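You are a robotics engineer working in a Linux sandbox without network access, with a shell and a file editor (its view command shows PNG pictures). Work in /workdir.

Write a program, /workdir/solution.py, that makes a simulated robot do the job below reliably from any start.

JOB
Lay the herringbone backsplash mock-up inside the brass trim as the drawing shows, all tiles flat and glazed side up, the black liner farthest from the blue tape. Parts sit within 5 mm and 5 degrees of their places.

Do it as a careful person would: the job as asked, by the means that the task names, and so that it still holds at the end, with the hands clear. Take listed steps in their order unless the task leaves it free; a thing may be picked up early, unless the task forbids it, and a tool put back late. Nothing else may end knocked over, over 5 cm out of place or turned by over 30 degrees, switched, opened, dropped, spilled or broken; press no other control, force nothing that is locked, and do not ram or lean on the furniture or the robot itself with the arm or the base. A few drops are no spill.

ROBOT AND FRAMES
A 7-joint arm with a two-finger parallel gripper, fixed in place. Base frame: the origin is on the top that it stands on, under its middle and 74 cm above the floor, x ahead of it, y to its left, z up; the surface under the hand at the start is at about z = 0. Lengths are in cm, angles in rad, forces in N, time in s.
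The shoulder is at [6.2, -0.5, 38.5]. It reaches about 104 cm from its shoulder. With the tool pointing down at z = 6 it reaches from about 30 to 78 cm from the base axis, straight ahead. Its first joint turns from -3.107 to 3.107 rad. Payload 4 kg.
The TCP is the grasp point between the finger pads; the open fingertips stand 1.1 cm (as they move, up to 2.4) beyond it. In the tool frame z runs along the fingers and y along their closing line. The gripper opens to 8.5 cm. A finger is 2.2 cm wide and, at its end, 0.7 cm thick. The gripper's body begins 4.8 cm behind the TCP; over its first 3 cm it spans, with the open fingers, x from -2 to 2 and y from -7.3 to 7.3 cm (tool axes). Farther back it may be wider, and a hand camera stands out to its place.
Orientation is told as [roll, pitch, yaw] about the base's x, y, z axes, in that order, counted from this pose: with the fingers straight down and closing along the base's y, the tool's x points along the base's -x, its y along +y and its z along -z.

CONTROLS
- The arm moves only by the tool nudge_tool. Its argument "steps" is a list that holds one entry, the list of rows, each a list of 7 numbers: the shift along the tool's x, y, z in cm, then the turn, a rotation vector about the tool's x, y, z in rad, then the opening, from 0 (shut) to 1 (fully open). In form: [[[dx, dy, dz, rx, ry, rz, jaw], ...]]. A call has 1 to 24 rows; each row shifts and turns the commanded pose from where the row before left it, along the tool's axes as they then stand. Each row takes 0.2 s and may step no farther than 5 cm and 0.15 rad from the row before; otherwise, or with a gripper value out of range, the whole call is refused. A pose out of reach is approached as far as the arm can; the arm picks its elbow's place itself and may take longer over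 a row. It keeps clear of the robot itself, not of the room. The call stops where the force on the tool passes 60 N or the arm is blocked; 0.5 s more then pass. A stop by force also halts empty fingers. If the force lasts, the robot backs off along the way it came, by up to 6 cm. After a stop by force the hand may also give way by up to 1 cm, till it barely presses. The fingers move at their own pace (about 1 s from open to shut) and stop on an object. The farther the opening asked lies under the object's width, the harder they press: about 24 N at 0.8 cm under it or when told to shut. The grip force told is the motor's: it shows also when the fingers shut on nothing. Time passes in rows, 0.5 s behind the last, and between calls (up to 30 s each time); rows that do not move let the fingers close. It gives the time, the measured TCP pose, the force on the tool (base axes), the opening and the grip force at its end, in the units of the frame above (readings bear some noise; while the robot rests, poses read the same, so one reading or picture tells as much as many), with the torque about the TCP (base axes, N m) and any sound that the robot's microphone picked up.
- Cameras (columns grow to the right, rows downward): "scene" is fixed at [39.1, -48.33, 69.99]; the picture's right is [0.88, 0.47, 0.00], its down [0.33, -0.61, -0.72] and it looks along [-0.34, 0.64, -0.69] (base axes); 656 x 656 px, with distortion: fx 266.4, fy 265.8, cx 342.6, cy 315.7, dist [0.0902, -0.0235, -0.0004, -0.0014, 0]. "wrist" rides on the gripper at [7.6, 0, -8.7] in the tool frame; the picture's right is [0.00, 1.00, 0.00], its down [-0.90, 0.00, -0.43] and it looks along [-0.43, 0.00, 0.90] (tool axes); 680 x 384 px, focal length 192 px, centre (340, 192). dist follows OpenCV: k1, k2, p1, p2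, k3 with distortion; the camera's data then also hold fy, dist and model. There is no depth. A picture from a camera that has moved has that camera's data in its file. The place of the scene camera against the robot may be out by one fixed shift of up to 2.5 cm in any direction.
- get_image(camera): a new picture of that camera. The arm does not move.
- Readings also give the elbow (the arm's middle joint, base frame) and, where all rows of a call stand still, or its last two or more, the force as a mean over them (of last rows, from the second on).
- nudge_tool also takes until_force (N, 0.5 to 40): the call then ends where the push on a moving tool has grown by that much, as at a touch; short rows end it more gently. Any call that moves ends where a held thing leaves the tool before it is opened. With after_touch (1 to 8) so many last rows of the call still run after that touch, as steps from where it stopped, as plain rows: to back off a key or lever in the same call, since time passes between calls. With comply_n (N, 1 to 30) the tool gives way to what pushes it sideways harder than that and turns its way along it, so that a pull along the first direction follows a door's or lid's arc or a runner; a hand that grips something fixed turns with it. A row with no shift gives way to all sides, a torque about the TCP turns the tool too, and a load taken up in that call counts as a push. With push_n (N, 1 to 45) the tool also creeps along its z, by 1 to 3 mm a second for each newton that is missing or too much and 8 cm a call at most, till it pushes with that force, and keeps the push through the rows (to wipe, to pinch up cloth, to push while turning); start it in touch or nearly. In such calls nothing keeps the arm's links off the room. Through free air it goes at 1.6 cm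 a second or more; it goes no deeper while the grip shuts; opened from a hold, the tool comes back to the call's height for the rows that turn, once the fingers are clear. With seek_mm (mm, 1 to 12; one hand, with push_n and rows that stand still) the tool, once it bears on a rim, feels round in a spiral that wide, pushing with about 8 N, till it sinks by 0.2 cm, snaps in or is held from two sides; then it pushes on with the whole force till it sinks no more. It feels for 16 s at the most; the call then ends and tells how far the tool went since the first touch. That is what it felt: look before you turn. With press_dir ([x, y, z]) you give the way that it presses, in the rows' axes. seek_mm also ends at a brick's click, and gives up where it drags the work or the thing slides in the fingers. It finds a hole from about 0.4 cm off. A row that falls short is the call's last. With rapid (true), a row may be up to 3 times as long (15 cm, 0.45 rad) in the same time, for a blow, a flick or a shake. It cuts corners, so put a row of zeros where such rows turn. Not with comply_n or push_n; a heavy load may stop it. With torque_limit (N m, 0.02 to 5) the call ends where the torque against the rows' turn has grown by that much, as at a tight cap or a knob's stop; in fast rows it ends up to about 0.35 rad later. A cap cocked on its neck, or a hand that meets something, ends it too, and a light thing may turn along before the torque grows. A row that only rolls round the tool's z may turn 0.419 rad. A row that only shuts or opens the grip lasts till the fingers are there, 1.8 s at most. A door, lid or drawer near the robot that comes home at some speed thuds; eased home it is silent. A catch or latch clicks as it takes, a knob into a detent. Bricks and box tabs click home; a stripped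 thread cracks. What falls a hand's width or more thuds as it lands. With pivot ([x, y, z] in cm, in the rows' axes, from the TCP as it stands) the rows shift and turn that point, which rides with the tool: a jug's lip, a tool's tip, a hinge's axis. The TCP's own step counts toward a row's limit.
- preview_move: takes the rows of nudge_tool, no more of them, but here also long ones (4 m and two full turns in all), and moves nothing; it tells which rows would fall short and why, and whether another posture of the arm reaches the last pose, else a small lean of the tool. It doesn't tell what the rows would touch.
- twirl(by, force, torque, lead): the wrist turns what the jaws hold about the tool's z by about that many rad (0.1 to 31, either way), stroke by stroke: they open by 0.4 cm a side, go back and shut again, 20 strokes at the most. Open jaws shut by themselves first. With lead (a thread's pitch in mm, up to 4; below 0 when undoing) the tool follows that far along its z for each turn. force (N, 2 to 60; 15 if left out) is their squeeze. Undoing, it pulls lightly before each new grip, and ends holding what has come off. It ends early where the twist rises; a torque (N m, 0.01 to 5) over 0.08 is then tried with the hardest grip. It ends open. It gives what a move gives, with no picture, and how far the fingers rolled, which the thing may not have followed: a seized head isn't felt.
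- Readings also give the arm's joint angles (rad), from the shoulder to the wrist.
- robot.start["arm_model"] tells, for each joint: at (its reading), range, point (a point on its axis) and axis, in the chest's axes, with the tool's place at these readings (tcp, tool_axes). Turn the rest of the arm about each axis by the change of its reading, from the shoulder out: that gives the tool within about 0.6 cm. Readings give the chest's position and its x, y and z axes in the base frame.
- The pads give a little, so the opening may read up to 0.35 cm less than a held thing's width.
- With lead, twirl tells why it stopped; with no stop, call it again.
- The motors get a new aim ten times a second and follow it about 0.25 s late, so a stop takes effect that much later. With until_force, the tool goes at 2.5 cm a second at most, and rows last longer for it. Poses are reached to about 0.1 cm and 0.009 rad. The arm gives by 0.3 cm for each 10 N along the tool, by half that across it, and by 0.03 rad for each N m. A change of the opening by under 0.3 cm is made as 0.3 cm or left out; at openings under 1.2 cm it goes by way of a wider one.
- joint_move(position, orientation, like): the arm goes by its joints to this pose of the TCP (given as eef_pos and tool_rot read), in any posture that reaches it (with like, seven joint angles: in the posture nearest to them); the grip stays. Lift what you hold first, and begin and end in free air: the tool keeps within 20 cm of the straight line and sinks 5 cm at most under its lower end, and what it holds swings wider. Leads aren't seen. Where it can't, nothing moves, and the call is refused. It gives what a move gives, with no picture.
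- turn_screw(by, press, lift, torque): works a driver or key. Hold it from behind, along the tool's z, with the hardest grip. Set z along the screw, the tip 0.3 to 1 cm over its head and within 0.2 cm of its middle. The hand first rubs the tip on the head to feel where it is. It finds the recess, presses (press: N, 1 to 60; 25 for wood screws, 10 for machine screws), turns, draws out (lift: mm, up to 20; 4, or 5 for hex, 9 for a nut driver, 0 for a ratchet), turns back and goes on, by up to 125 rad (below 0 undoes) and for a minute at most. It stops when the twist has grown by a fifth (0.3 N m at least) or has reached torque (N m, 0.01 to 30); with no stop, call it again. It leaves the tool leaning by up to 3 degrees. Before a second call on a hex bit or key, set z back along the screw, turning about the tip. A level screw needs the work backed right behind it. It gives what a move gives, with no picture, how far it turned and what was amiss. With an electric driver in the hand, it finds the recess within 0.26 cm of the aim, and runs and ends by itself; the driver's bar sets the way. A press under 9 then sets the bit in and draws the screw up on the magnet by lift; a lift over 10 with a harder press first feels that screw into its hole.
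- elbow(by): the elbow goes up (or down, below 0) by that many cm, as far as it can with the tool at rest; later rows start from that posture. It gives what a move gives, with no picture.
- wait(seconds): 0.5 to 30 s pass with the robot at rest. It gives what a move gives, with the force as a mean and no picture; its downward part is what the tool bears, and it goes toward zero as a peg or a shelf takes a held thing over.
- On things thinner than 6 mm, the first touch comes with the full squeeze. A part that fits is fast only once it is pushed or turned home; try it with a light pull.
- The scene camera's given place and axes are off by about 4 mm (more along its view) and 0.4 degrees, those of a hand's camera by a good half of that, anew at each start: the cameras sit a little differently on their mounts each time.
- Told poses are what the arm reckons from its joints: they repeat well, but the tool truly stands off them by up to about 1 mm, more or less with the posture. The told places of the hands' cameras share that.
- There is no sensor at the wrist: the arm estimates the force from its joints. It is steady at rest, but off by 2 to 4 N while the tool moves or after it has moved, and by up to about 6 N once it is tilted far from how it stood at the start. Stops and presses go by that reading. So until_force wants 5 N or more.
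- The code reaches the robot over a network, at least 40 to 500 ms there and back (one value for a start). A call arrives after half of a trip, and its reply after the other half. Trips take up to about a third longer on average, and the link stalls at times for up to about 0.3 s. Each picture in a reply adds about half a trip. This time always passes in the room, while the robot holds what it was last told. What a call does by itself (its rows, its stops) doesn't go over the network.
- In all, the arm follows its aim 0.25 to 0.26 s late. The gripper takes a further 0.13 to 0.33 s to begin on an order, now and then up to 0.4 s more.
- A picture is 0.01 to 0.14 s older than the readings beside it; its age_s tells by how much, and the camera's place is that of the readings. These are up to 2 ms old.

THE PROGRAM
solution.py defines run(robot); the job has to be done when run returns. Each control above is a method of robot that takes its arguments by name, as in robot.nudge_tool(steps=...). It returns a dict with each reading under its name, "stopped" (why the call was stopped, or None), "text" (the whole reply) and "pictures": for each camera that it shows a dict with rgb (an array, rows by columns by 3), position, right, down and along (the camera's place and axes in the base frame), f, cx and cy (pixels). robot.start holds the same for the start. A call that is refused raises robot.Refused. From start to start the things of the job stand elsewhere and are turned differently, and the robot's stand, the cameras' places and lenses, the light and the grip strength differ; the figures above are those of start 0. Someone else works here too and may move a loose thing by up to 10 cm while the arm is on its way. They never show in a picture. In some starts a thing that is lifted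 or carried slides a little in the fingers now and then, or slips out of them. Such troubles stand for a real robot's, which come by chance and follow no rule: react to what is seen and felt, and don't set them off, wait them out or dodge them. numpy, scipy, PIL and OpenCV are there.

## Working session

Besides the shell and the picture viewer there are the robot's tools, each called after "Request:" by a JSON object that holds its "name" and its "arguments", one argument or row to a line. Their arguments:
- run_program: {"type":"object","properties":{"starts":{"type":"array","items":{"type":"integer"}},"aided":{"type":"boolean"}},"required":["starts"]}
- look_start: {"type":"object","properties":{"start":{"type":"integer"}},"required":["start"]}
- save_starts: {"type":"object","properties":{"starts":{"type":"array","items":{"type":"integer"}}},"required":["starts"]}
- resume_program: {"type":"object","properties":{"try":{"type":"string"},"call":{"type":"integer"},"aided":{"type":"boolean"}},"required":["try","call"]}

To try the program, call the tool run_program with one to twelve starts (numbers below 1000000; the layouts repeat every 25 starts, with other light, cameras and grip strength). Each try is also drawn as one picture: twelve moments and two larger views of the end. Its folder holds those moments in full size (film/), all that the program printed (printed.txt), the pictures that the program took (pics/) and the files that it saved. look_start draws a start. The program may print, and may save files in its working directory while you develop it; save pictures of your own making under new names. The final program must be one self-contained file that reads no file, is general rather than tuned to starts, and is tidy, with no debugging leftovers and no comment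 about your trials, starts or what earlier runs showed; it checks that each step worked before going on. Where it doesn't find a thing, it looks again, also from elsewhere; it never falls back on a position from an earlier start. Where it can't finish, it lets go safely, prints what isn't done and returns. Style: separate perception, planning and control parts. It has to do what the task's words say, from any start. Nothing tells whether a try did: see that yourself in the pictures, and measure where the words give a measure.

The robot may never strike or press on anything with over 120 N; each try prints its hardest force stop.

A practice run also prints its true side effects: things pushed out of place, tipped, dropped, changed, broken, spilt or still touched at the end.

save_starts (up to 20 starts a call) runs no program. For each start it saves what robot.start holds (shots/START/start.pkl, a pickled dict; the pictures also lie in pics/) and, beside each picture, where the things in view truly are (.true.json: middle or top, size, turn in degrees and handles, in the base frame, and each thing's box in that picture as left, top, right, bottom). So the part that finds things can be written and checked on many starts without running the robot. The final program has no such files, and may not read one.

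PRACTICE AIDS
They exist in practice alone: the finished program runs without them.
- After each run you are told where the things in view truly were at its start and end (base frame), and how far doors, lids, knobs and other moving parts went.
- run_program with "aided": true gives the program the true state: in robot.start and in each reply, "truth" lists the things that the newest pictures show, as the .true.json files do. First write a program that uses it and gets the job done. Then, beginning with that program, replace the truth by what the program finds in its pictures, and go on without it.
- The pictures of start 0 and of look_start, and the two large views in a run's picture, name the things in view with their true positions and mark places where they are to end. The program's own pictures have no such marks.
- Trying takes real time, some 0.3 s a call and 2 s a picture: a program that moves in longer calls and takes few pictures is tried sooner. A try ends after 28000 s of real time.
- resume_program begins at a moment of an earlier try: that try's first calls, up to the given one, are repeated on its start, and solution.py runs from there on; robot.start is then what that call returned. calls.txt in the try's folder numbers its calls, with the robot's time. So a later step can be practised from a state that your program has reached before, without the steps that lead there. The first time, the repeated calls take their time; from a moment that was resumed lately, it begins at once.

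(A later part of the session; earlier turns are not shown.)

```bash
cd /workdir && ls && wc -l src/*.py && cat src/a_head.py src/f_ctrl.py
```

```text
dev
pics
runs
shots
solution.py
src
src_v1
src_v2
src_v3
start0
view
  179 src/a_head.py
  145 src/b_view.py
  166 src/c_fit.py
  176 src/d_things.py
  470 src/e_plan.py
  545 src/f_ctrl.py
   73 src/z_debug.py
   25 src/z_exp.py
   35 src/z_fault.py
 1814 total
"""Lays the herringbone mock-up shown on the easel inside the brass trim.

Perception finds the board, the drawing and the loose parts in wrist pictures. Planning
chooses the laying order, the grips and the paths. Control moves the arm and checks each step.
Lengths are in cm, angles in rad; poses are 4 x 4 matrices in the base frame.
"""
import copy
import itertools
from dataclasses import dataclass, field

import cv2
import numpy as np
from scipy.spatial.transform import Rotation

# Parts: length, width, height. A part's pose sits in the middle of its top, x along its length.
SIZES = {"long": (10.3, 5.1, 1.2), "square": (5.1, 5.1, 1.2), "liner": (25.9, 1.6, 2.0)}
STOCK = {("long", "green"): 4, ("long", "white"): 4, ("square", "green"): 2,
         ("square", "white"): 2, ("liner", "black"): 1}
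BEVEL = 0.06     # the visible outline lies this far inside
GLAZE = {"white": 0.75, "green": 0.3}     # how far the glaze shows down a tile's sides

# Board: its pose sits in the middle of its top, x to the right and y away from the blue tape.
BOARD_HALF = np.array([15.25, 13.5])
BOARD_TOP = 1.28
FIELD_HALF = np.array([13.05, 11.3])
TRIM_WIDTH = 0.6
TRIM_HEIGHT = 0.6
COLUMNS, ROWS, CELL = 5, 4, 5.2

# Drawing: its pose sits in the middle of the ochre frame, x to the right and y up the sheet.
FRAME_HALF = np.array([14.6, 12.75])
FRAME_HEIGHT = 14.45
SHEET_TILT = np.radians(60)
DRAWN_CELL, DRAWN_BOTTOM = 5.62, -12.15
EASEL = (-26.8, -8.4, 0.0), (15.4, 11.1, 26.6)

# Robot.
SHOULDER = np.array([6.0, 0.0, 38.5])
UPPER_ARM, FOREARM, HAND = 42.08, 31.43, 30.95
FULL_OPENING = 8.5
TIP_THICKNESS, TIP_LENGTH, FINGER_THICKNESS = 0.7, 0.55, 1.25     # a finger is thinner at its very end
CAMERA = np.array([[0, -0.9027, -0.4303, 7.59], [1, 0, 0, 0], [0, -0.4303, 0.9027, -8.79], [0, 0, 0, 1]])
STAND = [((-9.0, -12.7, 7.0), (12.5, 22.0, 10.0)),
         ((-10.0, -10.0, 0.0), (11.0, 10.0, 7.0)),
         ((1.0, -5.0, 10.0), (11.0, 5.0, 44.0)),
         ((-9.0, 14.0, 10.0), (-3.0, 20.0, 90.0))]


# ----------------------------------------------------------------------------- geometry

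def wrap(angle, period=2 * np.pi):
    return (angle + period / 2) % period - period / 2


def pose(position=(0, 0, 0), yaw=0.0, pitch=0.0, roll=0.0):
    T = np.eye(4)
    T[:3, :3] = Rotation.from_euler("xyz", [roll, pitch, yaw]).as_matrix()
    T[:3, 3] = position
    return T


def motion(vector):
    """The pose for a shift and a rotation vector."""
    T = pose(vector[:3])
    T[:3, :3] = Rotation.from_rotvec(vector[3:]).as_matrix()
    return T


def vector_of(T):
    return np.r_[T[:3, 3], Rotation.from_matrix(T[:3, :3]).as_rotvec()]


def between(A, B):
    """B as seen from A."""
    return np.linalg.inv(A) @ B


def is_near(A, B, distance, angle):
    change = vector_of(between(A, B))
    return np.linalg.norm(change[:3]) < distance and np.linalg.norm(change[3:]) < angle


def apply(T, points):
    return np.asarray(points, float) @ T[:3, :3].T + T[:3, 3]


def local(T, points):
    return (np.asarray(points, float) - T[:3, 3]) @ T[:3, :3]


def raised(T, height):
    return pose((0, 0, height)) @ T


def yaw_of(T):
    return np.arctan2(T[1, 0], T[0, 0])


def polar(point):
    """Radius and azimuth about the arm's first joint."""
    x, y = point[:2] - SHOULDER[:2]
    return np.hypot(x, y), np.arctan2(y, x)


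def around(radius, azimuth, z):
    return np.r_[SHOULDER[:2] + radius * np.array([np.cos(azimuth), np.sin(azimuth)]), z]


def box_points(low, high, step):
    axes = [np.linspace(a, b, int(np.ceil((b - a) / step)) + 1) for a, b in zip(low, high)]
    return np.stack(np.meshgrid(*axes), -1).reshape(-1, 3)


def rectangle(half, z=0.0):
    return np.array([(-1, 1, 1), (1, 1, 1), (1, -1, 1), (-1, -1, 1)]) * (half[0], half[1], z)


def box_distance(points, low, high):
    """Distance of points from a box, below zero inside it."""
    out = np.maximum(np.subtract(low, points), np.subtract(points, high))
    return np.linalg.norm(np.maximum(out, 0), axis=-1) + np.minimum(out.max(-1), 0)


def fingertip(opening):
    """How far the fingertips stand beyond the TCP."""
    return float(np.interp(opening, [1.7, 3.5, 5.1, 6.4, 8.5], [2.4, 2.3, 2.07, 1.8, 1.1]))


def gripper_pieces(opening):
    """Corner points of the convex pieces of fingers, linkage and palm in the tool frame."""
    def slab(half_x, y0, y1, z):
        return [(x, y, z) for x in (-half_x, half_x) for y in (y0, y1)]

    z, y = fingertip(opening), opening / 2
    side = [slab(1.1, y, y + 0.7, z) + slab(1.1, y, y + 1.3, z - 3.8),
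            slab(1.4, y, y + 1.5, z - 3.8) + slab(1.9, y - 0.3, y + 1.5, z - 4.6) + slab(1.4, y, y + 3, z - 5.2),
            slab(1.9, y - 0.3, y + 3, z - 5.2) + slab(1.9, 0.6, 5.5, -8.5)]
    palm = slab(2, -3, 3, -5) + slab(3.7, -4, 4, -8.3)
    return [np.array(piece) * (1, sign, 1) for piece in side for sign in (-1, 1)] + [np.array(palm)]


@dataclass(eq=False)
class Part:
    kind: str
    colour: str
    pose: np.ndarray
    lost: bool = False      # whether it is only known to be somewhere near pose
    found_at: list = field(default_factory=list)      # where searches have put it since it was last held

    @property
    def box(self):
        length, width, height = SIZES[self.kind]
        return (-length / 2, -width / 2, -height), (length / 2, width / 2, 0.0)

    @property
    def turns(self):
        """The turns about its upright that leave it looking the same."""
        return [pose(yaw=yaw) for yaw in np.arange(0, 6, np.pi / 2 if self.kind == "square" else np.pi)]

    def points(self, step=30.0):
        return apply(self.pose, box_points(*self.box, step))

    @property
    def top(self):
        return self.points()[:, 2].max()

    def distance(self, points):
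        """Distance of points from its footprint, below zero inside."""
        return box_distance(local(self.pose, points)[..., :2], *np.array(self.box)[:, :2])

    def at(self, T):
        return Part(self.kind, self.colour, T)

    def flat_on(self, floor):
        return self.at(pose((*self.pose[:2, 3], floor + SIZES[self.kind][2]), yaw_of(self.pose)))

    def turned_like(self, T):
        """Its pose, turned so as to point most nearly the way that T does."""
        return max((self.pose @ turn for turn in self.turns), key=lambda option: option[:3, 0] @ T[:3, 0])


# ----------------------------------------------------------------------------- control

SURVEY_HEIGHT = 38.0
TRAVEL_HEIGHT = 9.5
PATIENCE = 24         # steps in a row that may pass without a part coming to lie right
FIRST_STATIONS = [(33, 1.05, 0), (45, 1.05, 0.35), (45, 0, 0.35), (33, 0, 0), (33, -1.05, 0), (45, -1.05, 0.35)]
OTHER_STATIONS = [(36, 1.7, 0.1), (58, 1.3, 0), (58, 0.55, 0.1), (58, -0.5, 0.1), (56, -1.2, 0), (36, -1.8, 0.1)]


class Unfinished(Exception):
    """The job cannot go on."""


class Setback(Exception):
    """A step did not work and is worth another try after a fresh look."""


class Arm:
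    """Moves the tool to poses in the base frame. Keeps track of the pose last commanded (aim),
    of the part in the fingers (load) and of that part's pose in the tool frame (held)."""

    def __init__(self, robot):
        self.robot, self.reading = robot, robot.start
        self.aim = self.measured
        self.jaw = min(1.0, self.opening / FULL_OPENING)
        self.load = self.held = None

    @property
    def measured(self):
        return pose(self.reading["eef_pos"], *self.reading["tool_rot"][::-1]) @ np.diag([-1.0, 1, -1, 1])

    @property
    def opening(self):
        return self.reading["opening"]

    def grips(self, part):
        _, width, height = SIZES[part.kind]
        return width - 0.45 < self.opening < max(width, height) + 0.25

    @property
    def load_is_tipped(self):
        """Whether the fingers hold the liner by foot and crest, since it lay on its side."""
        return self.load.kind == "liner" and self.opening > np.mean(SIZES["liner"][1:])

    def holding_at(self, target):
        """The tool's pose that puts the load at target."""
        return target @ np.linalg.inv(self.held)

    def arrived(self, goal):
        """Takes in the reading after a move and tells whether the tool got to goal."""
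        there = not self.reading["stopped"] and is_near(goal, self.measured, 0.5, 0.04)
        self.aim = goal if there else self.measured
        if self.load:
            self.load.pose = self.aim @ self.held
            if not self.grips(self.load):
                self.load.lost, self.load = True, None
                raise Setback("a part slipped out of the fingers")
        return there

    def follow(self, poses, step=4.0, opening=None, **options):
        """Goes through the poses in straight lines; returns whether the last one was reached."""
        if opening is not None:
            self.jaw = min(1.0, opening / FULL_OPENING)
        path = [self.aim]
        for goal in poses:
            start, change = path[-1], vector_of(between(path[-1], goal))
            count = int(max(np.linalg.norm(change[:3]) / step, np.linalg.norm(change[3:]) / 0.14)) + 1
            path += [start @ motion(change * (index + 1) / count) for index in range(count)]
        for first in range(0, len(path) - 1, 24):
            stretch = path[first:first + 25]
            rows = [[*map(float, vector_of(between(a, b))), float(self.jaw)] for a, b in zip(stretch, stretch[1:])]
            self.reading = self.robot.nudge_tool(steps=[rows], **options)
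            if not self.arrived(stretch[-1]):
                return False
        return True

    def set_opening(self, opening):
        self.follow([self.aim], opening=opening)

    def swing(self, goal):
        """Goes to a pose in free air by the joints, which keeps the elbow up and the wrist untwisted."""
        angles = Rotation.from_matrix(goal[:3, :3] @ np.diag([-1.0, 1, -1])).as_euler("xyz")
        try:
            self.reading = self.robot.joint_move(position=goal[:3, 3].tolist(), orientation=angles.tolist(),
                                                 like=[float(angle) for angle in upright_posture(goal)])
        except self.robot.Refused:
            return False
        return self.arrived(goal)

    def travel(self, world, goal, opening=None):
        """Goes to goal over everything that lies on the table."""
        height, load = TRAVEL_HEIGHT, np.zeros((0, 3))
        if self.load:
            load = self.load.at(self.held).points(3)
            tops = [part.top for part in world.without(self.load).parts]
            height = max(tops + [world.board[2, 3] + TRIM_HEIGHT]) + 2.2 + load[:, 2].max()
        up, *arcs, down = plan_route(world, self.aim, goal, height, max(opening or 0, self.opening), load)
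        self.follow(up, opening=opening)
        for leg in arcs:
            if not (is_near(self.aim, leg[-1], 0.1, 0.01) or self.swing(leg[-1]) or self.follow(leg)):
                raise Setback("the arm did not get through")
        if not (is_near(self.aim, goal, 0.02, 0.002) or self.follow(down)):
            raise Setback("the arm did not get there")

    def picture(self):
        return self.robot.get_image(camera="wrist")["pictures"]["wrist"]


class Scout:
    """Takes the wrist camera round and keeps the world up to date."""

    def __init__(self, arm):
        self.arm = arm
        self.mount, self.screens = np.eye(4), []
        self.world = self.grey = None

    def look(self):
        view = View(self.arm.picture(), self.arm.opening, self.mount, self.screens)
        if not is_near(self.arm.aim, view.tool, 0.13, 0.011):
            self.arm.aim = view.tool
        return view

    def look_from(self, tool):
        self.arm.travel(self.world, tool, FULL_OPENING)
        return self.look()

    def look_from_above(self, stations):
        """Views from high up, at stations given as radius, azimuth and lean."""
        arm = self.arm
        if polar(arm.aim[:3, 3])[1] < 0:
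            stations = stations[::-1]
        tools = [tool_pose(around(radius, azimuth, SURVEY_HEIGHT), azimuth, lean) for radius, azimuth, lean in stations]
        if self.world:
            return [self.look_from(tool) for tool in tools]
        arm.follow([raised(arm.aim, max(SURVEY_HEIGHT + 1 - arm.aim[2, 3], 0))], opening=FULL_OPENING)
        return [self.look() for tool in tools if arm.swing(tool)]

    def look_at_board(self, turns=(1.5, -1.5)):
        """Close views of the board from several sides."""
        radius, azimuth = polar(self.world.board[:3, 3])
        return [self.look_from(tool_pose(around(max(radius, 28), azimuth, 17), azimuth + turn)) for turn in turns]

    def survey(self):
        """Finds the board, the drawing and the parts, and calibrates the camera on the trim."""
        views = self.look_from_above(FIRST_STATIONS)
        board = find_board(views)
        if board is None:
            views += self.look_from_above(OTHER_STATIONS)
            board = find_board(views)
        if board is None:
            raise Unfinished("the board was not found")
        board, self.mount, _ = calibrate(views, board)
        sheet, pattern = self.read_drawing(board, views)
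        self.screens = [easel_points(sheet)]
        self.world = world = World(board, sheet, pattern)
        views += self.look_at_board()
        world.board, self.mount, support = calibrate(views, board)
        if support < 0.6:
            raise Unfinished("the trim could not be measured")
        for view in views:
            view.calibrate(self.mount, self.screens)
        self.grey = board_grey(views, world.board)
        self.take_stock(views)
        world.on_top = np.vstack([world.on_top] + [part.points() for part in world.parts])
        return world

    def read_drawing(self, board, views):
        """Looks beyond the board from where a person would stand, then further round."""
        for turn, (y, lean) in itertools.product((0, 0.6, -0.6, 1.3, -1.3), ((2, 0.7), (8, 0.6), (15, 0.5))):
            spot = apply(board @ pose(yaw=turn), (0, y, SURVEY_HEIGHT))
            tool = tool_pose(spot, yaw_of(board) + np.pi / 2 + turn, lean)
            if in_reach(tool) and self.arm.swing(tool):
                views.append(self.look())
                found = find_drawing(views[-1])
                if found:
                    return found
        raise Unfinished("the drawing could not be read")

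    def on_table(self, part):
        return self.world.off_board(part.pose[:3, 3]) > 0 and self.world.clearance(part.pose[None, :3, 3]) > 0

    def take_stock(self, views):
        """Lists the parts that are still to be laid, looking again from elsewhere if some are missing."""
        world = self.world
        for again in (False, True):
< truncated lines 390-428 >
                part.pose, support = flat, max(support, flat_support)
        return is_seen(views, part, self.grey, support, 0.35)

    def measure(self, part):
        """Looks at a part on the board from two sides."""
        views = [self.on_board(self.look_from(tool)) for tool in plan_views(self.world, part, self.arm.aim)]
        if not (views and self.fit(views, part)):
            part.lost = True
            raise Setback("a part is not where it was put")

    def inspect(self):
        """Looks at everything that has been laid; slots whose parts do not lie right count as not settled."""
        views = [self.on_board(view) for view in self.look_at_board((2.2, 0.75, -0.75, -2.2))]
        for slot in self.world.slots:
            if slot.part:
                known = slot.part.pose
                if not self.fit(views, slot.part):
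                    slot.part.pose, slot.settled = known, False
                else:
                    slot.settled = self.world.lies_right(slot)

    def locate(self, part):
        """Finds a lost part: near where it was, then on the board, and at last anywhere on the table.
        Places that earlier searches came up with in vain count for less."""
        world, others = self.world, self.world.without(part)
        for centre, height in ((part.pose, 5), (part.pose, 15), (world.board, 12)):
            guess = part.at(centre).flat_on(0)
            views = [self.look_from(raised(tool, height)) for tool in plan_views(world, guess, self.arm.aim)]
            strays = find_strays(views, guess, others.parts, world.board, self.grey) if views else []
            options = [(score - 0.2 * sum(np.linalg.norm(T[:2, 3] - spot) < 1.5 for spot in part.found_at), T)
                       for T, score in strays if others.could_lie(part.at(T))]
            if options:
                part.pose, part.lost = max(options, key=lambda option: option[0])[1], False
                self.fit(views, part)
                part.found_at.append(part.pose[:2, 3])
                return True
        self.take_stock(self.look_from_above(FIRST_STATIONS))
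        return False

    def confirm(self, part, view):
        """Corrects the pose of a part that is about to be gripped, or reports that it has gone."""
        seen, support = fit_part([view], part, (0.4, 0.3, 0, 0, 0, 0.04), (8, 4, 2), self.world.without(part).parts)
        may_be_tipped = part.found_at and colour_of([view], part.at(seen), self.grey) == "black"
        if support < 0.2 and not may_be_tipped:
            part.lost = True
            raise Setback("a part has been moved")
        part.pose = seen

    def take_up(self, part):
        """Measures how a part lies in the fingers that have just closed on it and centred it."""
        view = self.look()
        held = between(view.tool, part.turned_like(view.tool))
        centred = pose((held[0, 3], 0, held[2, 3]), 0, -np.arcsin(held[2, 0]), np.pi)
        part.pose, _ = fit_part([view], part.at(view.tool @ centred), (0.2, 0.05, 0, 0, 0, 0.005), (5, 3, 2))
        self.arm.load, self.arm.held = part, between(view.tool, part.pose)
        part.found_at.clear()

    def check_load(self):
        """Looks whether the held part has slid in the fingers; returns the board's pose in that view."""
        arm, view = self.arm, self.look()
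        part = arm.load
        part.pose = view.tool @ arm.held
        sag = (0.02, 0.005, 0.002) if part.kind == "liner" else (0.25, 0.005, 0.04)
        seen, support = fit_part([view], part, (0.1, 0.02, *sag, 0.004), (12, 6, 3, 2))
        if np.abs(part.at(seen).points() - part.points()).max() > 0.2 and support > 0.3:
            part.pose, arm.held = seen, between(view.tool, seen)
        return register(view, self.world.board, self.world.parts)


class Tiler:
    """Does the job step by step and checks each step by sight or touch."""

    def __init__(self, robot):
        self.arm = Arm(robot)
        self.scout = Scout(self.arm)
        self.world = None
        self.touched = False      # whether the hand has been at the laid parts since they were last inspected
        self.in_doubt = False     # whether something has gone wrong since then
        self.foot_sides = itertools.cycle((1, -1, -1, 1, 1))     # guesses at which way a tipped liner lies

    def feel(self, spot, heading):
        """Touches a spot with closed fingers; returns its height, or None if there is nothing near it."""
        arm, touch = self.arm, raised(tool_pose(spot, heading), fingertip(0))
        arm.travel(self.world, raised(touch, 1.5), 0)
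        if arm.follow([raised(touch, 0.5)], step=0.2, until_force=6) and arm.follow(
                [raised(touch, -0.6)], step=0.08, until_force=6):
            return None
        return self.scout.look().tool[2, 3] - fingertip(0)

    def feel_board(self):
        board = self.world.board
        radius, azimuth = polar(board[:3, 3])
        felt = self.feel(around(max(radius, 27), azimuth, board[2, 3]), azimuth)
        board[2, 3] = np.clip(felt or BOARD_TOP, BOARD_TOP - 0.15, BOARD_TOP + 0.15)

    def feel_liner(self, liner):
        """Presses on the liner near both ends; returns whether it lies down on the board."""
        spots, heights = apply(liner.pose, [(-9, 0, 0), (9, 0, 0)]), []
        for spot in spots:
            heights.append(self.feel(spot, plan_touch(self.world, spot)))
            if heights[-1] is None:
                liner.lost = True
                raise Setback("the liner is not where it was seen")
        liner.pose = pose((*liner.pose[:2, 3], np.mean(heights)), yaw_of(liner.pose), (heights[0] - heights[1]) / 18)
        return np.abs(np.array(heights) - self.world.board[2, 3] - SIZES["liner"][2]).max() < 0.15

    def reach_down(self, part, tool):
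        """Lowers the fingers beside a part, stopping at a touch."""
        if not self.arm.follow([tool], until_force=9):
            self.world.blocked.append(tool)
            part.lost = True
            raise Setback("the fingers met something")

    def shove(self, part, shove):
        arm, (start, *onward) = self.arm, shove.path
        arm.travel(self.world, raised(start, 2.5), shove.opening)
        self.touched = True
        if shove.on_top:
            arm.follow([start], step=0.4, until_force=6)
            start = arm.aim
            arm.follow([start] * 4 + [pose(shove.way) @ start] * 2, step=0.25, push_n=10)
            part.pose, arm.aim = pose(shove.way) @ part.pose, arm.measured
            arm.follow([backed_off(arm.aim, 6)])
            return
        self.reach_down(part, start)
        arm.follow(onward, step=0.5, until_force=16)
        direction = shove.way / np.linalg.norm(shove.way)
        short = max((onward[-1] - arm.aim)[:3, 3] @ direction, 0)
        part.pose = pose(shove.way - short * direction) @ part.pose
        away = pose(-0.4 * direction) @ arm.aim
        arm.follow([away, away, backed_off(away, 6)])

    def approach(self, part):
        """Brings the open fingers over a part, pushing it free first if need be; returns the grip."""
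        arm, scout, world = self.arm, self.scout, self.world
        for _ in range(4):
            grip = plan_grip(world, part)
            if grip is None:
                if not scout.locate(part):
                    break
                freeing = None if plan_grip(world, part) else plan_freeing(world, part)
                if freeing:
                    self.shove(part, freeing)
                continue
            arm.travel(world, backed_off(grip.tool, 7), grip.opening)
            view = scout.look()
            if part not in scout.refresh(view, part.pose[:2, 3], 22):
                scout.confirm(part, view)
            better = plan_grip(world, part)
            if better and is_near(grip.tool, better.tool, 3, 0.3):
                return better
        part.lost = True
        raise Setback("a part cannot be gripped")

    def pick(self, part):
        """Takes a part; returns whether it can be laid from this grip."""
        arm, scout = self.arm, self.scout
        grip = self.approach(part)
        on_part = between(part.pose, grip.tool)
        arm.follow([backed_off(grip.tool, 6), backed_off(grip.tool, 2)], opening=grip.opening)
        scout.confirm(part, scout.look())
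        self.reach_down(part, part.pose @ on_part)
        scout.confirm(part, scout.look())
        arm.set_opening(max(SIZES[part.kind][1] - 1.5, 0))
        if not arm.grips(part):
            arm.set_opening(grip.opening)
            part.lost = True
            raise Setback("the grip missed")
        scout.take_up(part)
        return grip.final and not arm.load_is_tipped

    def let_go(self):
        arm = self.arm
        arm.load = None
        arm.set_opening(arm.opening + 0.8)
        arm.follow([backed_off(arm.aim, 2), backed_off(arm.aim, 6)])

    def set_aside(self):
        """Puts the held part down on a free spot of the table."""
        arm, part = self.arm, self.arm.load
        target = plan_rest(self.world, part, arm.held, arm.aim)
        if target is None:
            raise Unfinished("there is no room to set a part down")
        arm.travel(self.world, arm.holding_at(raised(target, 2)))
        self.scout.check_load()
        arm.follow([arm.holding_at(raised(target, 0.05))], until_force=8)
        tipped = arm.load_is_tipped
        self.let_go()
        part.pose = target
        if tipped:
            self.stand_up(part)

    def stand_up(self, liner):
        """Tries to roll the liner onto its foot; the next grip tells whether that worked."""
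        over, *way = plan_righting(self.world, liner, next(self.foot_sides))
        liner.lost = True
        self.arm.travel(self.world, over, 5)
        self.arm.follow(way, step=0.5)

    def lay(self, slot):
        """Brings the held part to its slot, or as near to it as the arm reaches."""
        arm, world, part = self.arm, self.world, self.arm.load
        place = plan_put_down(world, slot, part, arm.held)
        if place is None:
            raise Setback("the slot is out of reach with this grip")
        arm.travel(world, arm.holding_at(world.board @ plan_descent(world, part, arm.held, place)[0]))
        board = self.scout.check_load()
        over, beside, _, _ = plan_descent(world, part, arm.held, place)
        if not arm.follow([arm.holding_at(board @ step) for step in (over, beside)], step=0.5, until_force=10):
            raise Setback("something is in the way on the board")
        board = self.scout.check_load()
        _, _, across, down = plan_descent(world, part, arm.held, place)
        arm.follow([arm.holding_at(board @ step) for step in across for _ in range(2)], step=0.3, until_force=15)
        arm.follow([arm.holding_at(board @ down)], step=0.2, until_force=10)
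        self.let_go()
        slot.part, part.pose, self.touched = part, world.board @ place, True

    def push_home(self, slot):
        """Moves a tile until it lies right or no further move is possible."""
        for attempt in range(4):
            shove = None if attempt > 1 and self.world.lies_right(slot) else plan_correction(self.world, slot)
            if shove is None:
                break
            self.shove(slot.part, shove)
            self.scout.measure(slot.part)

    def settle(self, slot):
        """Checks the part in a slot and brings it home. One that stays askew is taken up again."""
        world, part = self.world, slot.part
        self.scout.measure(part)
        if part.kind == "liner":
            right = self.feel_liner(part) and world.lies_right(slot)
        else:
            self.push_home(slot)
            right = world.lies_right(slot)
        if not right and can_be_taken(world, part):
            slot.part = None
            raise Setback("a part does not go home")
        slot.settled = True

    def find_again(self, part):
        """Finds a lost part, and counts it as laid if it lies by the next open slot."""
        world = self.world
        for slot in world.slots:
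            if slot.part is part:
                slot.part, slot.settled = None, False
        slot = next(slot for slot in world.slots if not slot.part)
        if self.scout.locate(part) and slot.takes(part) and world.lies_near(slot, part):
            slot.part = part

    def fetch(self, slot):
        """Lays a loose part in a slot. One that is badly gripped or was only in the way stays in the hand."""
        part = plan_choice(self.world, slot)
        if part is None:
            self.scout.take_stock(self.scout.look_from_above(FIRST_STATIONS))
            raise Setback("a part is missing")
        if self.pick(part) and slot.takes(part):
            self.lay(slot)

    def next_step(self):
        """Does what is most pressing; returns whether the job is done."""
        world = self.world
        lost = [part for part in world.parts if part.lost]
        astray = [part for part in world.loose if world.off_board(part.points(1)).min() < -0.3]
        slot = next((slot for slot in world.slots if not slot.settled), None)
        if self.arm.load:
            self.set_aside()
        elif lost:
            self.find_again(lost[0])
        elif astray:
            self.pick(max(astray, key=lambda part: part.top))
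        elif self.in_doubt or (self.touched and slot is None):
            self.scout.inspect()
            self.touched = self.in_doubt = False
        elif slot is None:
            return True
        elif slot.part:
            self.settle(slot)
        else:
            self.fetch(slot)
        return False

    def run(self):
        self.world = self.scout.survey()
        self.feel_board()
        best, idle, trouble = 0, 0, "a part does not lie right"
        while idle < PATIENCE:
            try:
                if self.next_step():
                    return
            except Setback as setback:
                trouble, self.in_doubt = str(setback), any(slot.part for slot in self.world.slots)
            done = sum(slot.settled for slot in self.world.slots)
            best, idle = max(best, done), 0 if done > best else idle + 1
        raise Unfinished(trouble)

    def leave(self):
        """Sets down what is in the fingers and takes the hand away, up from the work."""
        arm = self.arm
        if arm.load:
            try:
                self.set_aside()
            except (Setback, Unfinished):
                if arm.load:
                    arm.follow([raised(arm.aim, SIZES[arm.load.kind][2] - arm.load.top)], until_force=8)
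                    self.let_go()
        arm.follow([backed_off(arm.aim, 3), raised(backed_off(arm.aim, 3), max(22 - arm.aim[2, 3], 0))])


def run(robot):
    tiler = Tiler(robot)
    try:
        tiler.run()
    except (Unfinished, Setback) as trouble:
        print(f"Not finished: {trouble}.")
    for slot in tiler.world.slots if tiler.world else []:
        if not (slot.part and tiler.world.lies_right(slot)):
            print(f"Not in place: {slot}.")
    tiler.leave()
```

```bash
cd /workdir && cat src/e_plan.py
```

```text
# ----------------------------------------------------------------------------- planning

PITCH = 5.15          # tiles are laid a little closer than drawn, which leaves room for the last ones
MARGIN = 0.15         # between the trim and the first row or column
BITES = {"long": 0.3, "square": 0.3, "liner": 0.8}    # height of the fingertips over a part's bottom
FINGER_GAP = 0.07     # between the fingertips and what lies under them as a part is let go
LIFT_OFF = 2.2        # how far the hand rises straight up before it goes sideways


@dataclass(eq=False)
class Slot:
    """A place in the board's frame: drawn is where the drawing has its middle, place the part as it is
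    to be laid, and part the one that lies there."""
    place: Part
    drawn: np.ndarray
    part: Part = None
    settled: bool = False

    def __str__(self):
        x, y = self.drawn
        return f"the {self.place.colour} {self.place.kind} part at {x:+.0f}, {y:+.0f} cm from the board's middle"

    def takes(self, part):
        return (part.kind, part.colour) == (self.place.kind, self.place.colour)


def plan_slots(pattern, side):
    """The slots in laying order: from one corner by the tape, so that each part comes to lie against
    its neighbours from the far side and from side (1: the right, -1: the left). The liner is last."""
    def inward(cell):
        return (cell[0] if side > 0 else COLUMNS - 1 - cell[0]), cell[1]

    waiting = [(colour, [inward(cell) for cell in cells]) for colour, cells in pattern]
    slots, filled = [], set()
    while waiting:
        ready = [(colour, cells) for colour, cells in waiting
                 if all(below in filled or below in cells or min(below) < 0
                        for i, j in cells for below in ((i - 1, j), (i, j - 1)))]
        colour, cells = min(ready, key=lambda tile: min(cell[::-1] for cell in tile[1]))
        waiting.remove((colour, cells))
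        filled.update(cells)
        laid, drawn = (((np.mean(cells, 0) + 0.5) * pitch + margin - FIELD_HALF) * (side, 1)
                       for pitch, margin in ((PITCH, MARGIN), (CELL, 0.05)))
        kind = "long" if len(cells) == 2 else "square"
        upright = cells[0][1] != cells[-1][1]
        slots.append(Slot(Part(kind, colour, pose((*laid, SIZES[kind][2]), upright * np.pi / 2)), drawn))
    _, width, height = SIZES["liner"]
    middle = np.array([0, FIELD_HALF[1] - width / 2 - 0.1])
    return slots + [Slot(Part("liner", "black", pose((0, middle[1] - 0.08, height))), middle)]


def tool_pose(position, heading, lean=0.0):
    """Fingers down and the camera towards heading; a positive lean points the fingers towards it too."""
    return pose(position, heading, -lean) @ np.diag([1.0, -1, -1, 1])


def backed_off(tool, distance):
    return tool @ pose((0, 0, -distance))


def twist_of(tool):
    """About the angle of the last joint: zero with the camera on the outer side."""
    return wrap(yaw_of(tool) - polar(backed_off(tool, HAND)[:3, 3])[1])


def in_reach(tool):
    wrist = backed_off(tool, HAND)[:3, 3]
    return 24.75 < np.linalg.norm(wrist - SHOULDER) < 71.8 and polar(wrist)[0] > 12 and abs(twist_of(tool)) < 2.45


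def upright_posture(tool):
    """Joint angles near those that reach this pose with the elbow straight up."""
    wrist = backed_off(tool, HAND)[:3, 3]
    (radius, azimuth), span = polar(wrist), np.linalg.norm(wrist - SHOULDER)
    elbow = np.arccos(np.clip((span ** 2 - UPPER_ARM ** 2 - FOREARM ** 2) / (2 * UPPER_ARM * FOREARM), -1, 1))
    shoulder = np.arctan2(radius, wrist[2] - SHOULDER[2]) - np.arctan2(
        FOREARM * np.sin(elbow), UPPER_ARM + FOREARM * np.cos(elbow))
    pointing = np.arctan2(tool[:2, 2] @ (np.cos(azimuth), np.sin(azimuth)), -tool[2, 2])
    return [azimuth, shoulder, 0.0, elbow, 0.0, np.pi - shoulder - elbow - pointing, twist_of(tool)]


def hand_points(opening):
    """Points on the gripper, its cameras and the wrist in the tool frame."""
    boxes = [((-2, -6.5, -8), (2, 6.5, -5)), ((-6, -2.5, -12), (3, 2.5, -7)), ((3, -4.5, -11.5), (9.7, 4.5, -8.3)),
             ((-4.5, -4.7, -18), (8, 4.7, -14)), ((-4, -4, -30), (4, 4, -22))]
    return np.vstack(gripper_pieces(opening) + [box_points(low, high, 4) for low, high in boxes])


def finger_prints(tool, narrow, wide):
    """Points on the last 1.5 cm of both fingers as they move between two openings."""
    tip = fingertip(narrow)
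    points = np.vstack([box_points((-1.15, narrow / 2 + 0.05, tip - 1.5), (1.15, wide / 2 + thickness + 0.05, end), 0.4)
                        for thickness, end in ((TIP_THICKNESS, tip), (FINGER_THICKNESS, tip - TIP_LENGTH))])
    return apply(tool, np.vstack([points, points * (1, -1, 1)]))


class World:
    """What is known about the table: the board, the easel and the parts."""

    def __init__(self, board, sheet, pattern):
        self.board, self.easel = board, easel_frame(sheet)
        self.side = 1 if local(board, SHOULDER)[0] < 0 else -1
        self.slots = plan_slots(pattern, self.side)
        self.parts = []
        self.on_top = apply(board, rectangle(BOARD_HALF))     # points known to be over the table
        self.blocked = []                                     # poses of the tool at which it met something

    @property
    def loose(self):
        return [part for part in self.parts if all(part is not slot.part for slot in self.slots)]

    def without(self, part):
        other = copy.copy(self)
        other.parts = [known for known in self.parts if known is not part]
        return other

    def off_board(self, points):
        return box_distance(local(self.board, points)[..., :2], -BOARD_HALF, BOARD_HALF)

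    def clearance(self, points):
        """How far the points stay from the robot's stand and from the easel."""
        beside = local(self.easel, points)
        before = beside[..., 2] * np.cos(SHEET_TILT) - (beside[..., 1] - EASEL[0][1]) * np.sin(SHEET_TILT)
        easel = np.maximum(box_distance(beside, *EASEL), before).min()
        return min(easel - 0.5, *(box_distance(points, low, high).min() for low, high in STAND))

    def floor(self, points, margin=0.1):
        """The height of the highest thing under each point."""
        off_field = box_distance(local(self.board, points)[..., :2], -FIELD_HALF, FIELD_HALF)
        on_trim = np.abs(off_field - TRIM_WIDTH / 2) < TRIM_WIDTH / 2 + margin
        heights = (self.off_board(points) < margin) * self.board[2, 3] + on_trim * TRIM_HEIGHT
        for part in self.parts:
            heights = np.maximum(heights, (part.distance(points) < margin) * part.top)
        return heights

    def headroom(self, points, margin=0.1):
        """How far the points could sink before one of them touches something."""
        return np.min(points[:, 2] - self.floor(points, margin))

    def could_lie(self, part):
        """Whether a part would rest on something there without cutting into the board or another part."""
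        points = part.points(0.6)
        depth = self.board[2, 3] * (self.off_board(points) < -0.4) - points[:, 2]
        return depth.max() < 0.45 and self.headroom(points, 0.3) < 0.5 and all(
            np.linalg.norm(part.pose[:3, 3] - other.pose[:3, 3]) > 0.8
            and box_distance(local(other.pose, points), *other.box).min() > -0.45 for other in self.parts)

    def riding_side(self, part):
        """The outward direction of the side on which a part rests on the trim or on another part, or None."""
        others = self.without(part)
        base = others.floor(part.points(1), -0.3).min()
        options = [(0.0, None)]
        for edge in box_edges(part.box[1][:2], np.zeros(3), part.box[0][2], None, None):
            side, opposite = (apply(part.pose, edge.points * (sign, sign, 1)) for sign in (1, -1))
            ledge = others.floor(side).max() - base
            rise = side[:, 2].mean() - np.clip(opposite[:, 2].mean(), base - 0.1, base + 0.25)
            if ledge > 0.3 and rise > 0.6 * ledge:
                options.append((rise, part.pose[:3, :3] @ edge.outward))
        return max(options, key=lambda option: option[0])[1]

    def misfit(self, slot, part):
        """The shift in the board's frame that would bring a part to a slot, and how far it is turned."""
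        seen = between(self.board, part.turned_like(self.board @ slot.place.pose))
        return slot.place.pose[:2, 3] - seen[:2, 3], abs(wrap(yaw_of(seen) - yaw_of(slot.place.pose)))

    def lies_right(self, slot):
        shift, turn = self.misfit(slot, slot.part)
        off_drawing = np.linalg.norm(slot.place.pose[:2, 3] - shift - slot.drawn)
        return off_drawing < 0.4 and turn < 0.06 and self.riding_side(slot.part) is None

    def lies_near(self, slot, part):
        """Whether a part could be pushed to a slot from where it lies."""
        (x, y), turn = self.misfit(slot, part)
        return abs(x) < 1.2 and -14 < y < 1.2 and turn < 0.15 and part.pose[2, 3] < self.board[2, 3] + SIZES[part.kind][2] + 0.8

    def admits(self, tool, opening):
        return (in_reach(tool) and self.clearance(apply(tool, hand_points(opening))) > 0.6
                and not any(is_near(tool, blocked, 0.7, 0.12) for blocked in self.blocked))


@dataclass
class Grip:
    tool: np.ndarray
    opening: float
    final: bool       # whether the part can be laid from this grip, or has to be set down first


def plan_grip(world, part):
    """The best way to take a part, or None: upright and by its middle if possible."""
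    _, width, height = SIZES[part.kind]
    world, options = world.without(part), []
    on_table = part.top < height + 0.1
    shifts = {"long": (0, 1.5, -1.5, 3, -3), "square": (0, 0.8, -0.8), "liner": (2.5, 3.5, 0, -2.5, 5, -5)}[part.kind]
    for turn, (rank, shift), step in itertools.product(part.turns, enumerate(shifts), range(-10, 11)):
        lean = 0.075 * step
        bites = (0.25,) if lean else (BITES[part.kind], BITES[part.kind] + 0.4)
        for bite, gap in itertools.product(bites, (0.7, 0.35, 0.2)):
            final = on_table and bite == BITES[part.kind] and rank < (2 if part.kind == "liner" else 3)
            touch = part.pose @ turn @ tool_pose((shift, 0, bite - height + 1.1 * abs(np.sin(lean))), 0, lean)
            tool = backed_off(touch, fingertip(width))
            cost = (5 * (not final) + 6 * abs(lean) + 0.5 * abs(shift - shifts[0]) + 6 * (0.7 - gap)
                    + 0.2 * abs(twist_of(tool)) + 0.5 * bite)
            options.append((cost, Grip(tool, width + 2 * gap, final)))
    for _, grip in sorted(options, key=lambda option: option[0]):
        way = [backed_off(grip.tool, back) for back in (0, 3.5, 7)] + [raised(grip.tool, LIFT_OFF)]
        if (all(world.admits(tool, grip.opening) for tool in way)
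                and world.headroom(finger_prints(grip.tool, width, grip.opening)) > 0.08):
            return grip
    return None


def plan_hold(world, part, held, target):
    """The pose like target (or turned to look the same) in which the arm can best hold the part, or None.
    held is the part's pose in the tool frame."""
    width, options = SIZES[part.kind][1], []
    for turn in part.turns:
        tool = target @ turn @ np.linalg.inv(held)
        if all(world.admits(raised(tool, up), width + 1) for up in (0, 3, 6)):
            floor = world.without(part).floor(finger_prints(tool, width, width + 0.8)).max()
            options.append((floor + 0.2 * abs(twist_of(tool)), target @ turn))
    return min(options, key=lambda option: option[0])[1] if options else None


def plan_put_down(world, slot, part, held):
    """Where to let the part go, in the board's frame: in its slot or, where the arm does not reach that,
    farther from the tape and a little aside, from where it can be pushed home. None if there is no such place."""
    room = FIELD_HALF[0] - (world.side * slot.place.points()[:, 0]).max()
    for lane in (0, *np.arange(2.0, 16, 0.5)):
        aside = np.clip(room - 0.15, 0, 0.4 if lane > 4 else 0.1) * (lane > 0)
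        target = plan_hold(world, part, held, world.board @ pose((aside * world.side, lane, 0)) @ slot.place.pose)
        if target is not None:
            return between(world.board, target)
    return None


def plan_descent(world, part, held, place):
    """The part's way into its place, in the board's frame: over it, down beside it, across to its
    neighbours and down to where it is let go. The liner first dips the end that is farther from the
    fingers and butts it against the trim."""
    others, width = world.without(part), SIZES[part.kind][1]
    prints = finger_prints(world.board @ place @ np.linalg.inv(held), width, width + 0.8)
    drop = max(0.1, FINGER_GAP - others.headroom(prints))
    inward = world.side
    if part.kind == "liner":
        inward, place = np.sign(place[0, 0]), place @ pose((-0.15, 0, 0))
    aside = pose((0.5 * inward, 0.45, 0)) @ place
    glide = max(drop, 0.28 - others.headroom(part.at(world.board @ aside).points(0.4), 0.05))
    across = [raised(place, glide)]
    if part.kind == "liner":
        dipped = raised(place, 0.62) @ pose(pitch=-0.03)
        across = [pose((0.5 * inward, 0, 0)) @ step for step in (raised(place, glide), dipped)] + [dipped]
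    return raised(aside, 2.0), raised(aside, glide), across, raised(place, drop)


def plan_rest(world, part, held, tool):
    """A free spot on the table, a little way off, from which the part can be taken upright; or None."""
    table = cv2.convexHull(world.on_top[:, :2].astype(np.float32))
    start, options = tool @ held, []
    for radius, azimuth, twist in itertools.product(range(30, 66, 3), np.arange(-2.2, 2.2, 0.08), (0, 0.8, -0.8, 1.5)):
        spot = pose(around(radius, azimuth, SIZES[part.kind][2]), azimuth + twist)
        if cv2.pointPolygonTest(table, tuple(spot[:2, 3]), True) > -3:
            options.append((abs(np.linalg.norm(spot[:2, 3] - start[:2, 3]) - 12) + 4 * abs(twist), spot))
    low, high = np.array(part.box)
    room = box_points(low - (1, 3.2, 0), high + (1, 3.2, 0), 1)
    for _, spot in sorted(options, key=lambda option: option[0]):
        if world.without(part).floor(apply(spot, room), 0.6).max() == 0 and world.clearance(apply(spot, room)) > 3:
            target = plan_hold(world, part, held, spot)
            if target is not None:
                return target
    return None


@dataclass
class Shove:
    path: list        # the tool's poses, from the part on
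    opening: float
    way: np.ndarray   # how the part is to move
    on_top: bool = False      # whether the fingers take it along by pressing on its face


def plan_shove(world, part, direction, distance, drift=np.zeros(3)):
    """A push that moves a part by distance along a level direction, and at the end also by drift across it;
    or None. It is made with the edges of the open fingers, else with the back of the closed ones."""
    world, corners = world.without(part), part.points()
    half = np.array(part.box[1][:2])
    axis = np.argmax(np.abs(direction @ part.pose[:3, :2]))
    face = part.pose[:3, 3] - direction * half[axis]
    run_up = 0.5 + np.max((face - corners) @ direction)
    bottom, top = np.sort(corners[np.argsort(corners @ direction)[:4], 2])[1:3]

    def pusher(travel, lowest):
        if quarter % 2:
            ahead = FINGER_THICKNESS if top - lowest > TIP_LENGTH else TIP_THICKNESS
        else:
            ahead = 1.1 * np.cos(lean) + max(-np.tan(lean) * (1 - quarter), 0) * (top - lowest)
        tip = np.r_[(face + direction * (travel - ahead))[:2], lowest + 1.1 * abs(np.sin(lean))]
        heading = np.arctan2(direction[1], direction[0]) + quarter * np.pi / 2
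        return backed_off(tool_pose(tip, heading, lean), fingertip(opening))

    inward = direction[:2] @ (face - SHOULDER)[:2] < 0
    for quarters in ((2, 0) if inward else (0, 2)), (1, 3):
        for lean, quarter in itertools.product(sorted(np.linspace(-0.6, 0.6, 25), key=abs), quarters):
            opening = 0.0 if quarter % 2 else float(np.clip(2 * (half[1 - axis] - FINGER_THICKNESS) - 0.7, 0, 6))
            if not in_reach(pusher(distance, bottom)):
                continue
            prints = [finger_prints(pusher(travel, 0), opening, opening) for travel in np.linspace(-run_up, distance, 12)]
            lowest = max(-world.headroom(np.vstack(prints)), bottom) + 0.2
            if quarter % 2 and top - lowest < TIP_LENGTH + 0.25:
                lowest = max(lowest, top - TIP_LENGTH + 0.1)
            path = [pusher(travel, lowest) for travel in (-run_up, max(distance - 2, 0), distance)]
            path[-1] = pose(drift) @ path[-1]
            way = [*path, raised(path[0], 4), backed_off(path[-1], 6)]
            if lowest + 2.2 * abs(np.sin(lean)) * (lean * (1 - quarter) > 0 or quarter % 2) < top - 0.2 and all(
                    world.admits(tool, opening) for tool in way):
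                return Shove(path, opening, direction * distance + drift)
    return None


def plan_drag(world, part, way):
    """A move of a tile under the closed fingertips, which needs no room beside it; or None."""
    for lean, eighth in itertools.product(sorted(np.linspace(-0.45, 0.45, 13), key=abs), (0, 1, -1, 2, -2)):
        heading = polar(part.pose[:3, 3])[1] + eighth * np.pi / 4
        start = tool_pose(part.pose[:3, 3], heading, lean) @ pose((1.1 * np.sign(round(lean, 3)), 0, -fingertip(0)))
        path = [start, pose(way) @ start]
        if all(world.admits(tool, 0) for tool in (*path, raised(start, 4), backed_off(path[1], 6))):
            return Shove(path, 0.0, way, on_top=True)
    return None


def plan_move(world, part, direction, distance, drift=np.zeros(3)):
    """A shove from the side or, for a tile that cannot be got at from there, a drag; or None."""
    shove = plan_shove(world, part, direction, distance, drift)
    return shove if shove or part.kind == "liner" else plan_drag(world, part, direction * (distance + 0.1) + drift)


def plan_correction(world, slot):
    """The shove that a part needs most to lie flat in its slot, or None if it needs none or none can be made."""
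    (shift, turn), riding = world.misfit(slot, slot.part), world.riding_side(slot.part)
    axes = world.board[:3, :2]
    if riding is not None:
        axis = np.argmax(np.abs(riding @ axes))
        sign = -np.sign(riding @ axes[:, axis])
        return plan_move(world, slot.part, sign * axes[:, axis], max(sign * shift[axis], 0) + 0.12)
    for axis in np.argsort(-np.abs(shift)):
        if abs(shift[axis]) > 0.2 or turn > 0.035:
            limit = 0.3 * min(abs(shift[axis]), 2)
            drift = np.clip(shift[1 - axis], -limit, limit) * axes[:, 1 - axis]
            shove = plan_move(world, slot.part, np.copysign(1, shift[axis]) * axes[:, axis], abs(shift[axis]), drift)
            if shove:
                return shove
    return None


def plan_freeing(world, part):
    """A shove after which a part that cannot be gripped now can be, or None."""
    others = world.without(part)
    quarters = (0, 2) if part.kind == "liner" else range(4)     # the liner would topple if pushed sideways
    for distance, quarter in itertools.product((2.5, 1.4, 4, 7, 10, 14, 19), quarters):
        heading = yaw_of(part.pose) + quarter * np.pi / 2
        direction = np.array([np.cos(heading), np.sin(heading), 0])
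        way = [part.at(pose(direction * travel) @ part.pose) for travel in np.linspace(1, distance, int(distance) + 1)]
        if all(others.headroom(step.points(1), -0.15) > -0.3 for step in way) and plan_grip(others, way[-1]):
            shove = plan_move(world, part, direction, distance)
            if shove:
                return shove
    return None


def can_be_taken(world, part):
    return bool(plan_grip(world, part) or plan_freeing(world, part))


def plan_righting(world, liner, side):
    """The tool's way that rolls the liner from its side onto its foot, if that faces side (1 or -1):
    the edges of the open fingers bear on it just inside the foot and go round the foot's lower edge."""
    _, width, height = SIZES["liner"]
    pivot = liner.pose @ pose((0, side * height / 2, -height))
    outward = side * pivot[:3, 1]
    edges = [apply(pivot @ pose(roll=-side * angle), (0, -side * 0.3, width - 0.12)) for angle in np.linspace(0, 1.1, 9)]
    edges = [edges[0] + (0, 0, 2), *edges, edges[-1] + outward, edges[-1] + outward + (0, 0, 4)]
    ways = [[raised(tool_pose(edge + 1.1 * outward, yaw_of(pivot) + turn), fingertip(5)) for edge in edges]
            for turn in (np.pi / 2, -np.pi / 2)]
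    return max(ways, key=lambda way: sum(world.admits(tool, 5) for tool in way))


def plan_touch(world, spot):
    """The heading with which the closed fingers can best come down on a spot."""
    headings = polar(spot)[1] + np.array([0, 0.8, -0.8, 1.6, -1.6, 2.3, -2.3])
    return max(headings, key=lambda heading: world.admits(raised(tool_pose(spot, heading), fingertip(0) - 0.6), 0))


def plan_choice(world, slot):
    """The loose part to take next for a slot: the one that is easiest to bring there or, if that one is
    hemmed in, the neighbour that has to go first. None if no part for the slot is known."""
    def effort(part):
        grip = plan_grip(world, part)
        return grip is None, not (grip and grip.final), np.linalg.norm(part.pose[:2, 3] - world.board[:2, 3])

    best = min(filter(slot.takes, world.loose), key=effort, default=None)
    if best is None or can_be_taken(world, best):
        return best
    neighbours = sorted(set(world.loose) - {best}, key=lambda part: best.distance(part.points(1)).min())
    return next((part for part in neighbours[:3] if can_be_taken(world.without(part), best)), best)


def plan_views(world, part, tool):
    """Two poses near tool that show the whole part ahead of the fingers from well apart."""
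    corners, options = part.points(), []
    for eighth, ahead, beside in itertools.product(range(8), (1, 4, 7, 10), (0, 3.5, -3.5, 7, -7, 12, -12, 16, -16)):
        view = tool_pose((*part.pose[:2, 3], 11.5), yaw_of(part.pose) + eighth * np.pi / 4) @ pose((-ahead, beside, 0))
        x, y, _ = local(view, corners).T
        if x.min() > -4.5 and x.max() < 12.7 and np.abs(y).max() < 21 and in_reach(view):
            options.append((0.3 * abs(beside) + 3 * abs(twist_of(view) - twist_of(tool)), view))
    views = [view for _, view in sorted(options, key=lambda option: option[0]) if world.admits(view, FULL_OPENING)]
    eyes = [(view @ CAMERA)[:3, 3] for view in views]
    apart = [min(np.linalg.norm(eye - eyes[0]), 12) for eye in eyes]
    return [views[0], views[int(np.argmax(apart))]] if views else []


def stance(tool):
    """A pose as radius, azimuth, height, turn against the azimuth, and lean."""
    radius, azimuth = polar(tool[:3, 3])
    wrist_azimuth = polar(backed_off(tool, HAND)[:3, 3])[1]
    turn = twist_of(tool) + wrap(wrist_azimuth - azimuth)
    return np.array([radius, azimuth, tool[2, 3], turn, np.arcsin(tool[2, 0])])


def tool_at(values):
    """The pose for a stance."""
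    return tool_pose(around(*values[:3]), values[1] + values[3], values[4])


def arc(here, there):
    """Poses about 3 cm apart after one stance up to another."""
    count = int(np.linalg.norm((there - here) * (1, (here[0] + there[0]) / 2, 1, 25, 30)) / 3) + 1
    return [tool_at(values) for values in np.linspace(here, there, count + 1)[1:]]


def plan_route(world, start, goal, height, opening, load):
    """Legs from start to goal, each a list of poses: up to height, in short arcs round the stand, and
    down. load holds the points of a held part in the tool frame."""
    points = np.vstack([hand_points(opening), load])
    needed = min(1.5, *(world.clearance(apply(tool, points)) - 0.2 for tool in (start, goal)))

    def margin(tools):
        return min(0, *(world.clearance(apply(tool, points)) - needed - 0.5 * (not in_reach(tool)) for tool in tools))

    def lift(end, level):
        """The stances just over an end and at the level, drawn away from the stand if that is needed."""
        rise = max(level - end[2], 0)
        clear = end + (0, 0, min(rise, LIFT_OFF), 0, 0)
        tops = [end + (out, 0, rise, 0, 0) for out in (0, 2, 5, 9, -2)]
        return clear, max(tops, key=lambda top: margin(arc(clear, top)))

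    options = []
    for rise in (0, 4, 10, 26):
        (clear_a, top_a), (clear_b, top_b) = (lift(stance(tool), height + rise) for tool in (start, goal))
        for radius in (None, 33, 40, 28, 50):
            corners = [top_a] + [np.r_[radius, top[1], height + rise, top[3], 0] for top in (top_a, top_b) if radius] + [top_b]
            legs = [[tool_at(clear_a), tool_at(top_a)]]
            for here, there in zip(corners, corners[1:]):
                stops = np.linspace(here, there, int(np.max(np.abs(there - here) / (16, 1, 16, 5, 0.4))) + 2)
                legs += [arc(a, b) for a, b in zip(stops, stops[1:])]
            legs.append([tool_at(clear_b), goal])
            options.append((margin(sum(legs, [])), legs))
            if options[-1][0] == 0:
                return legs
    return max(options, key=lambda option: option[0])[1]
```

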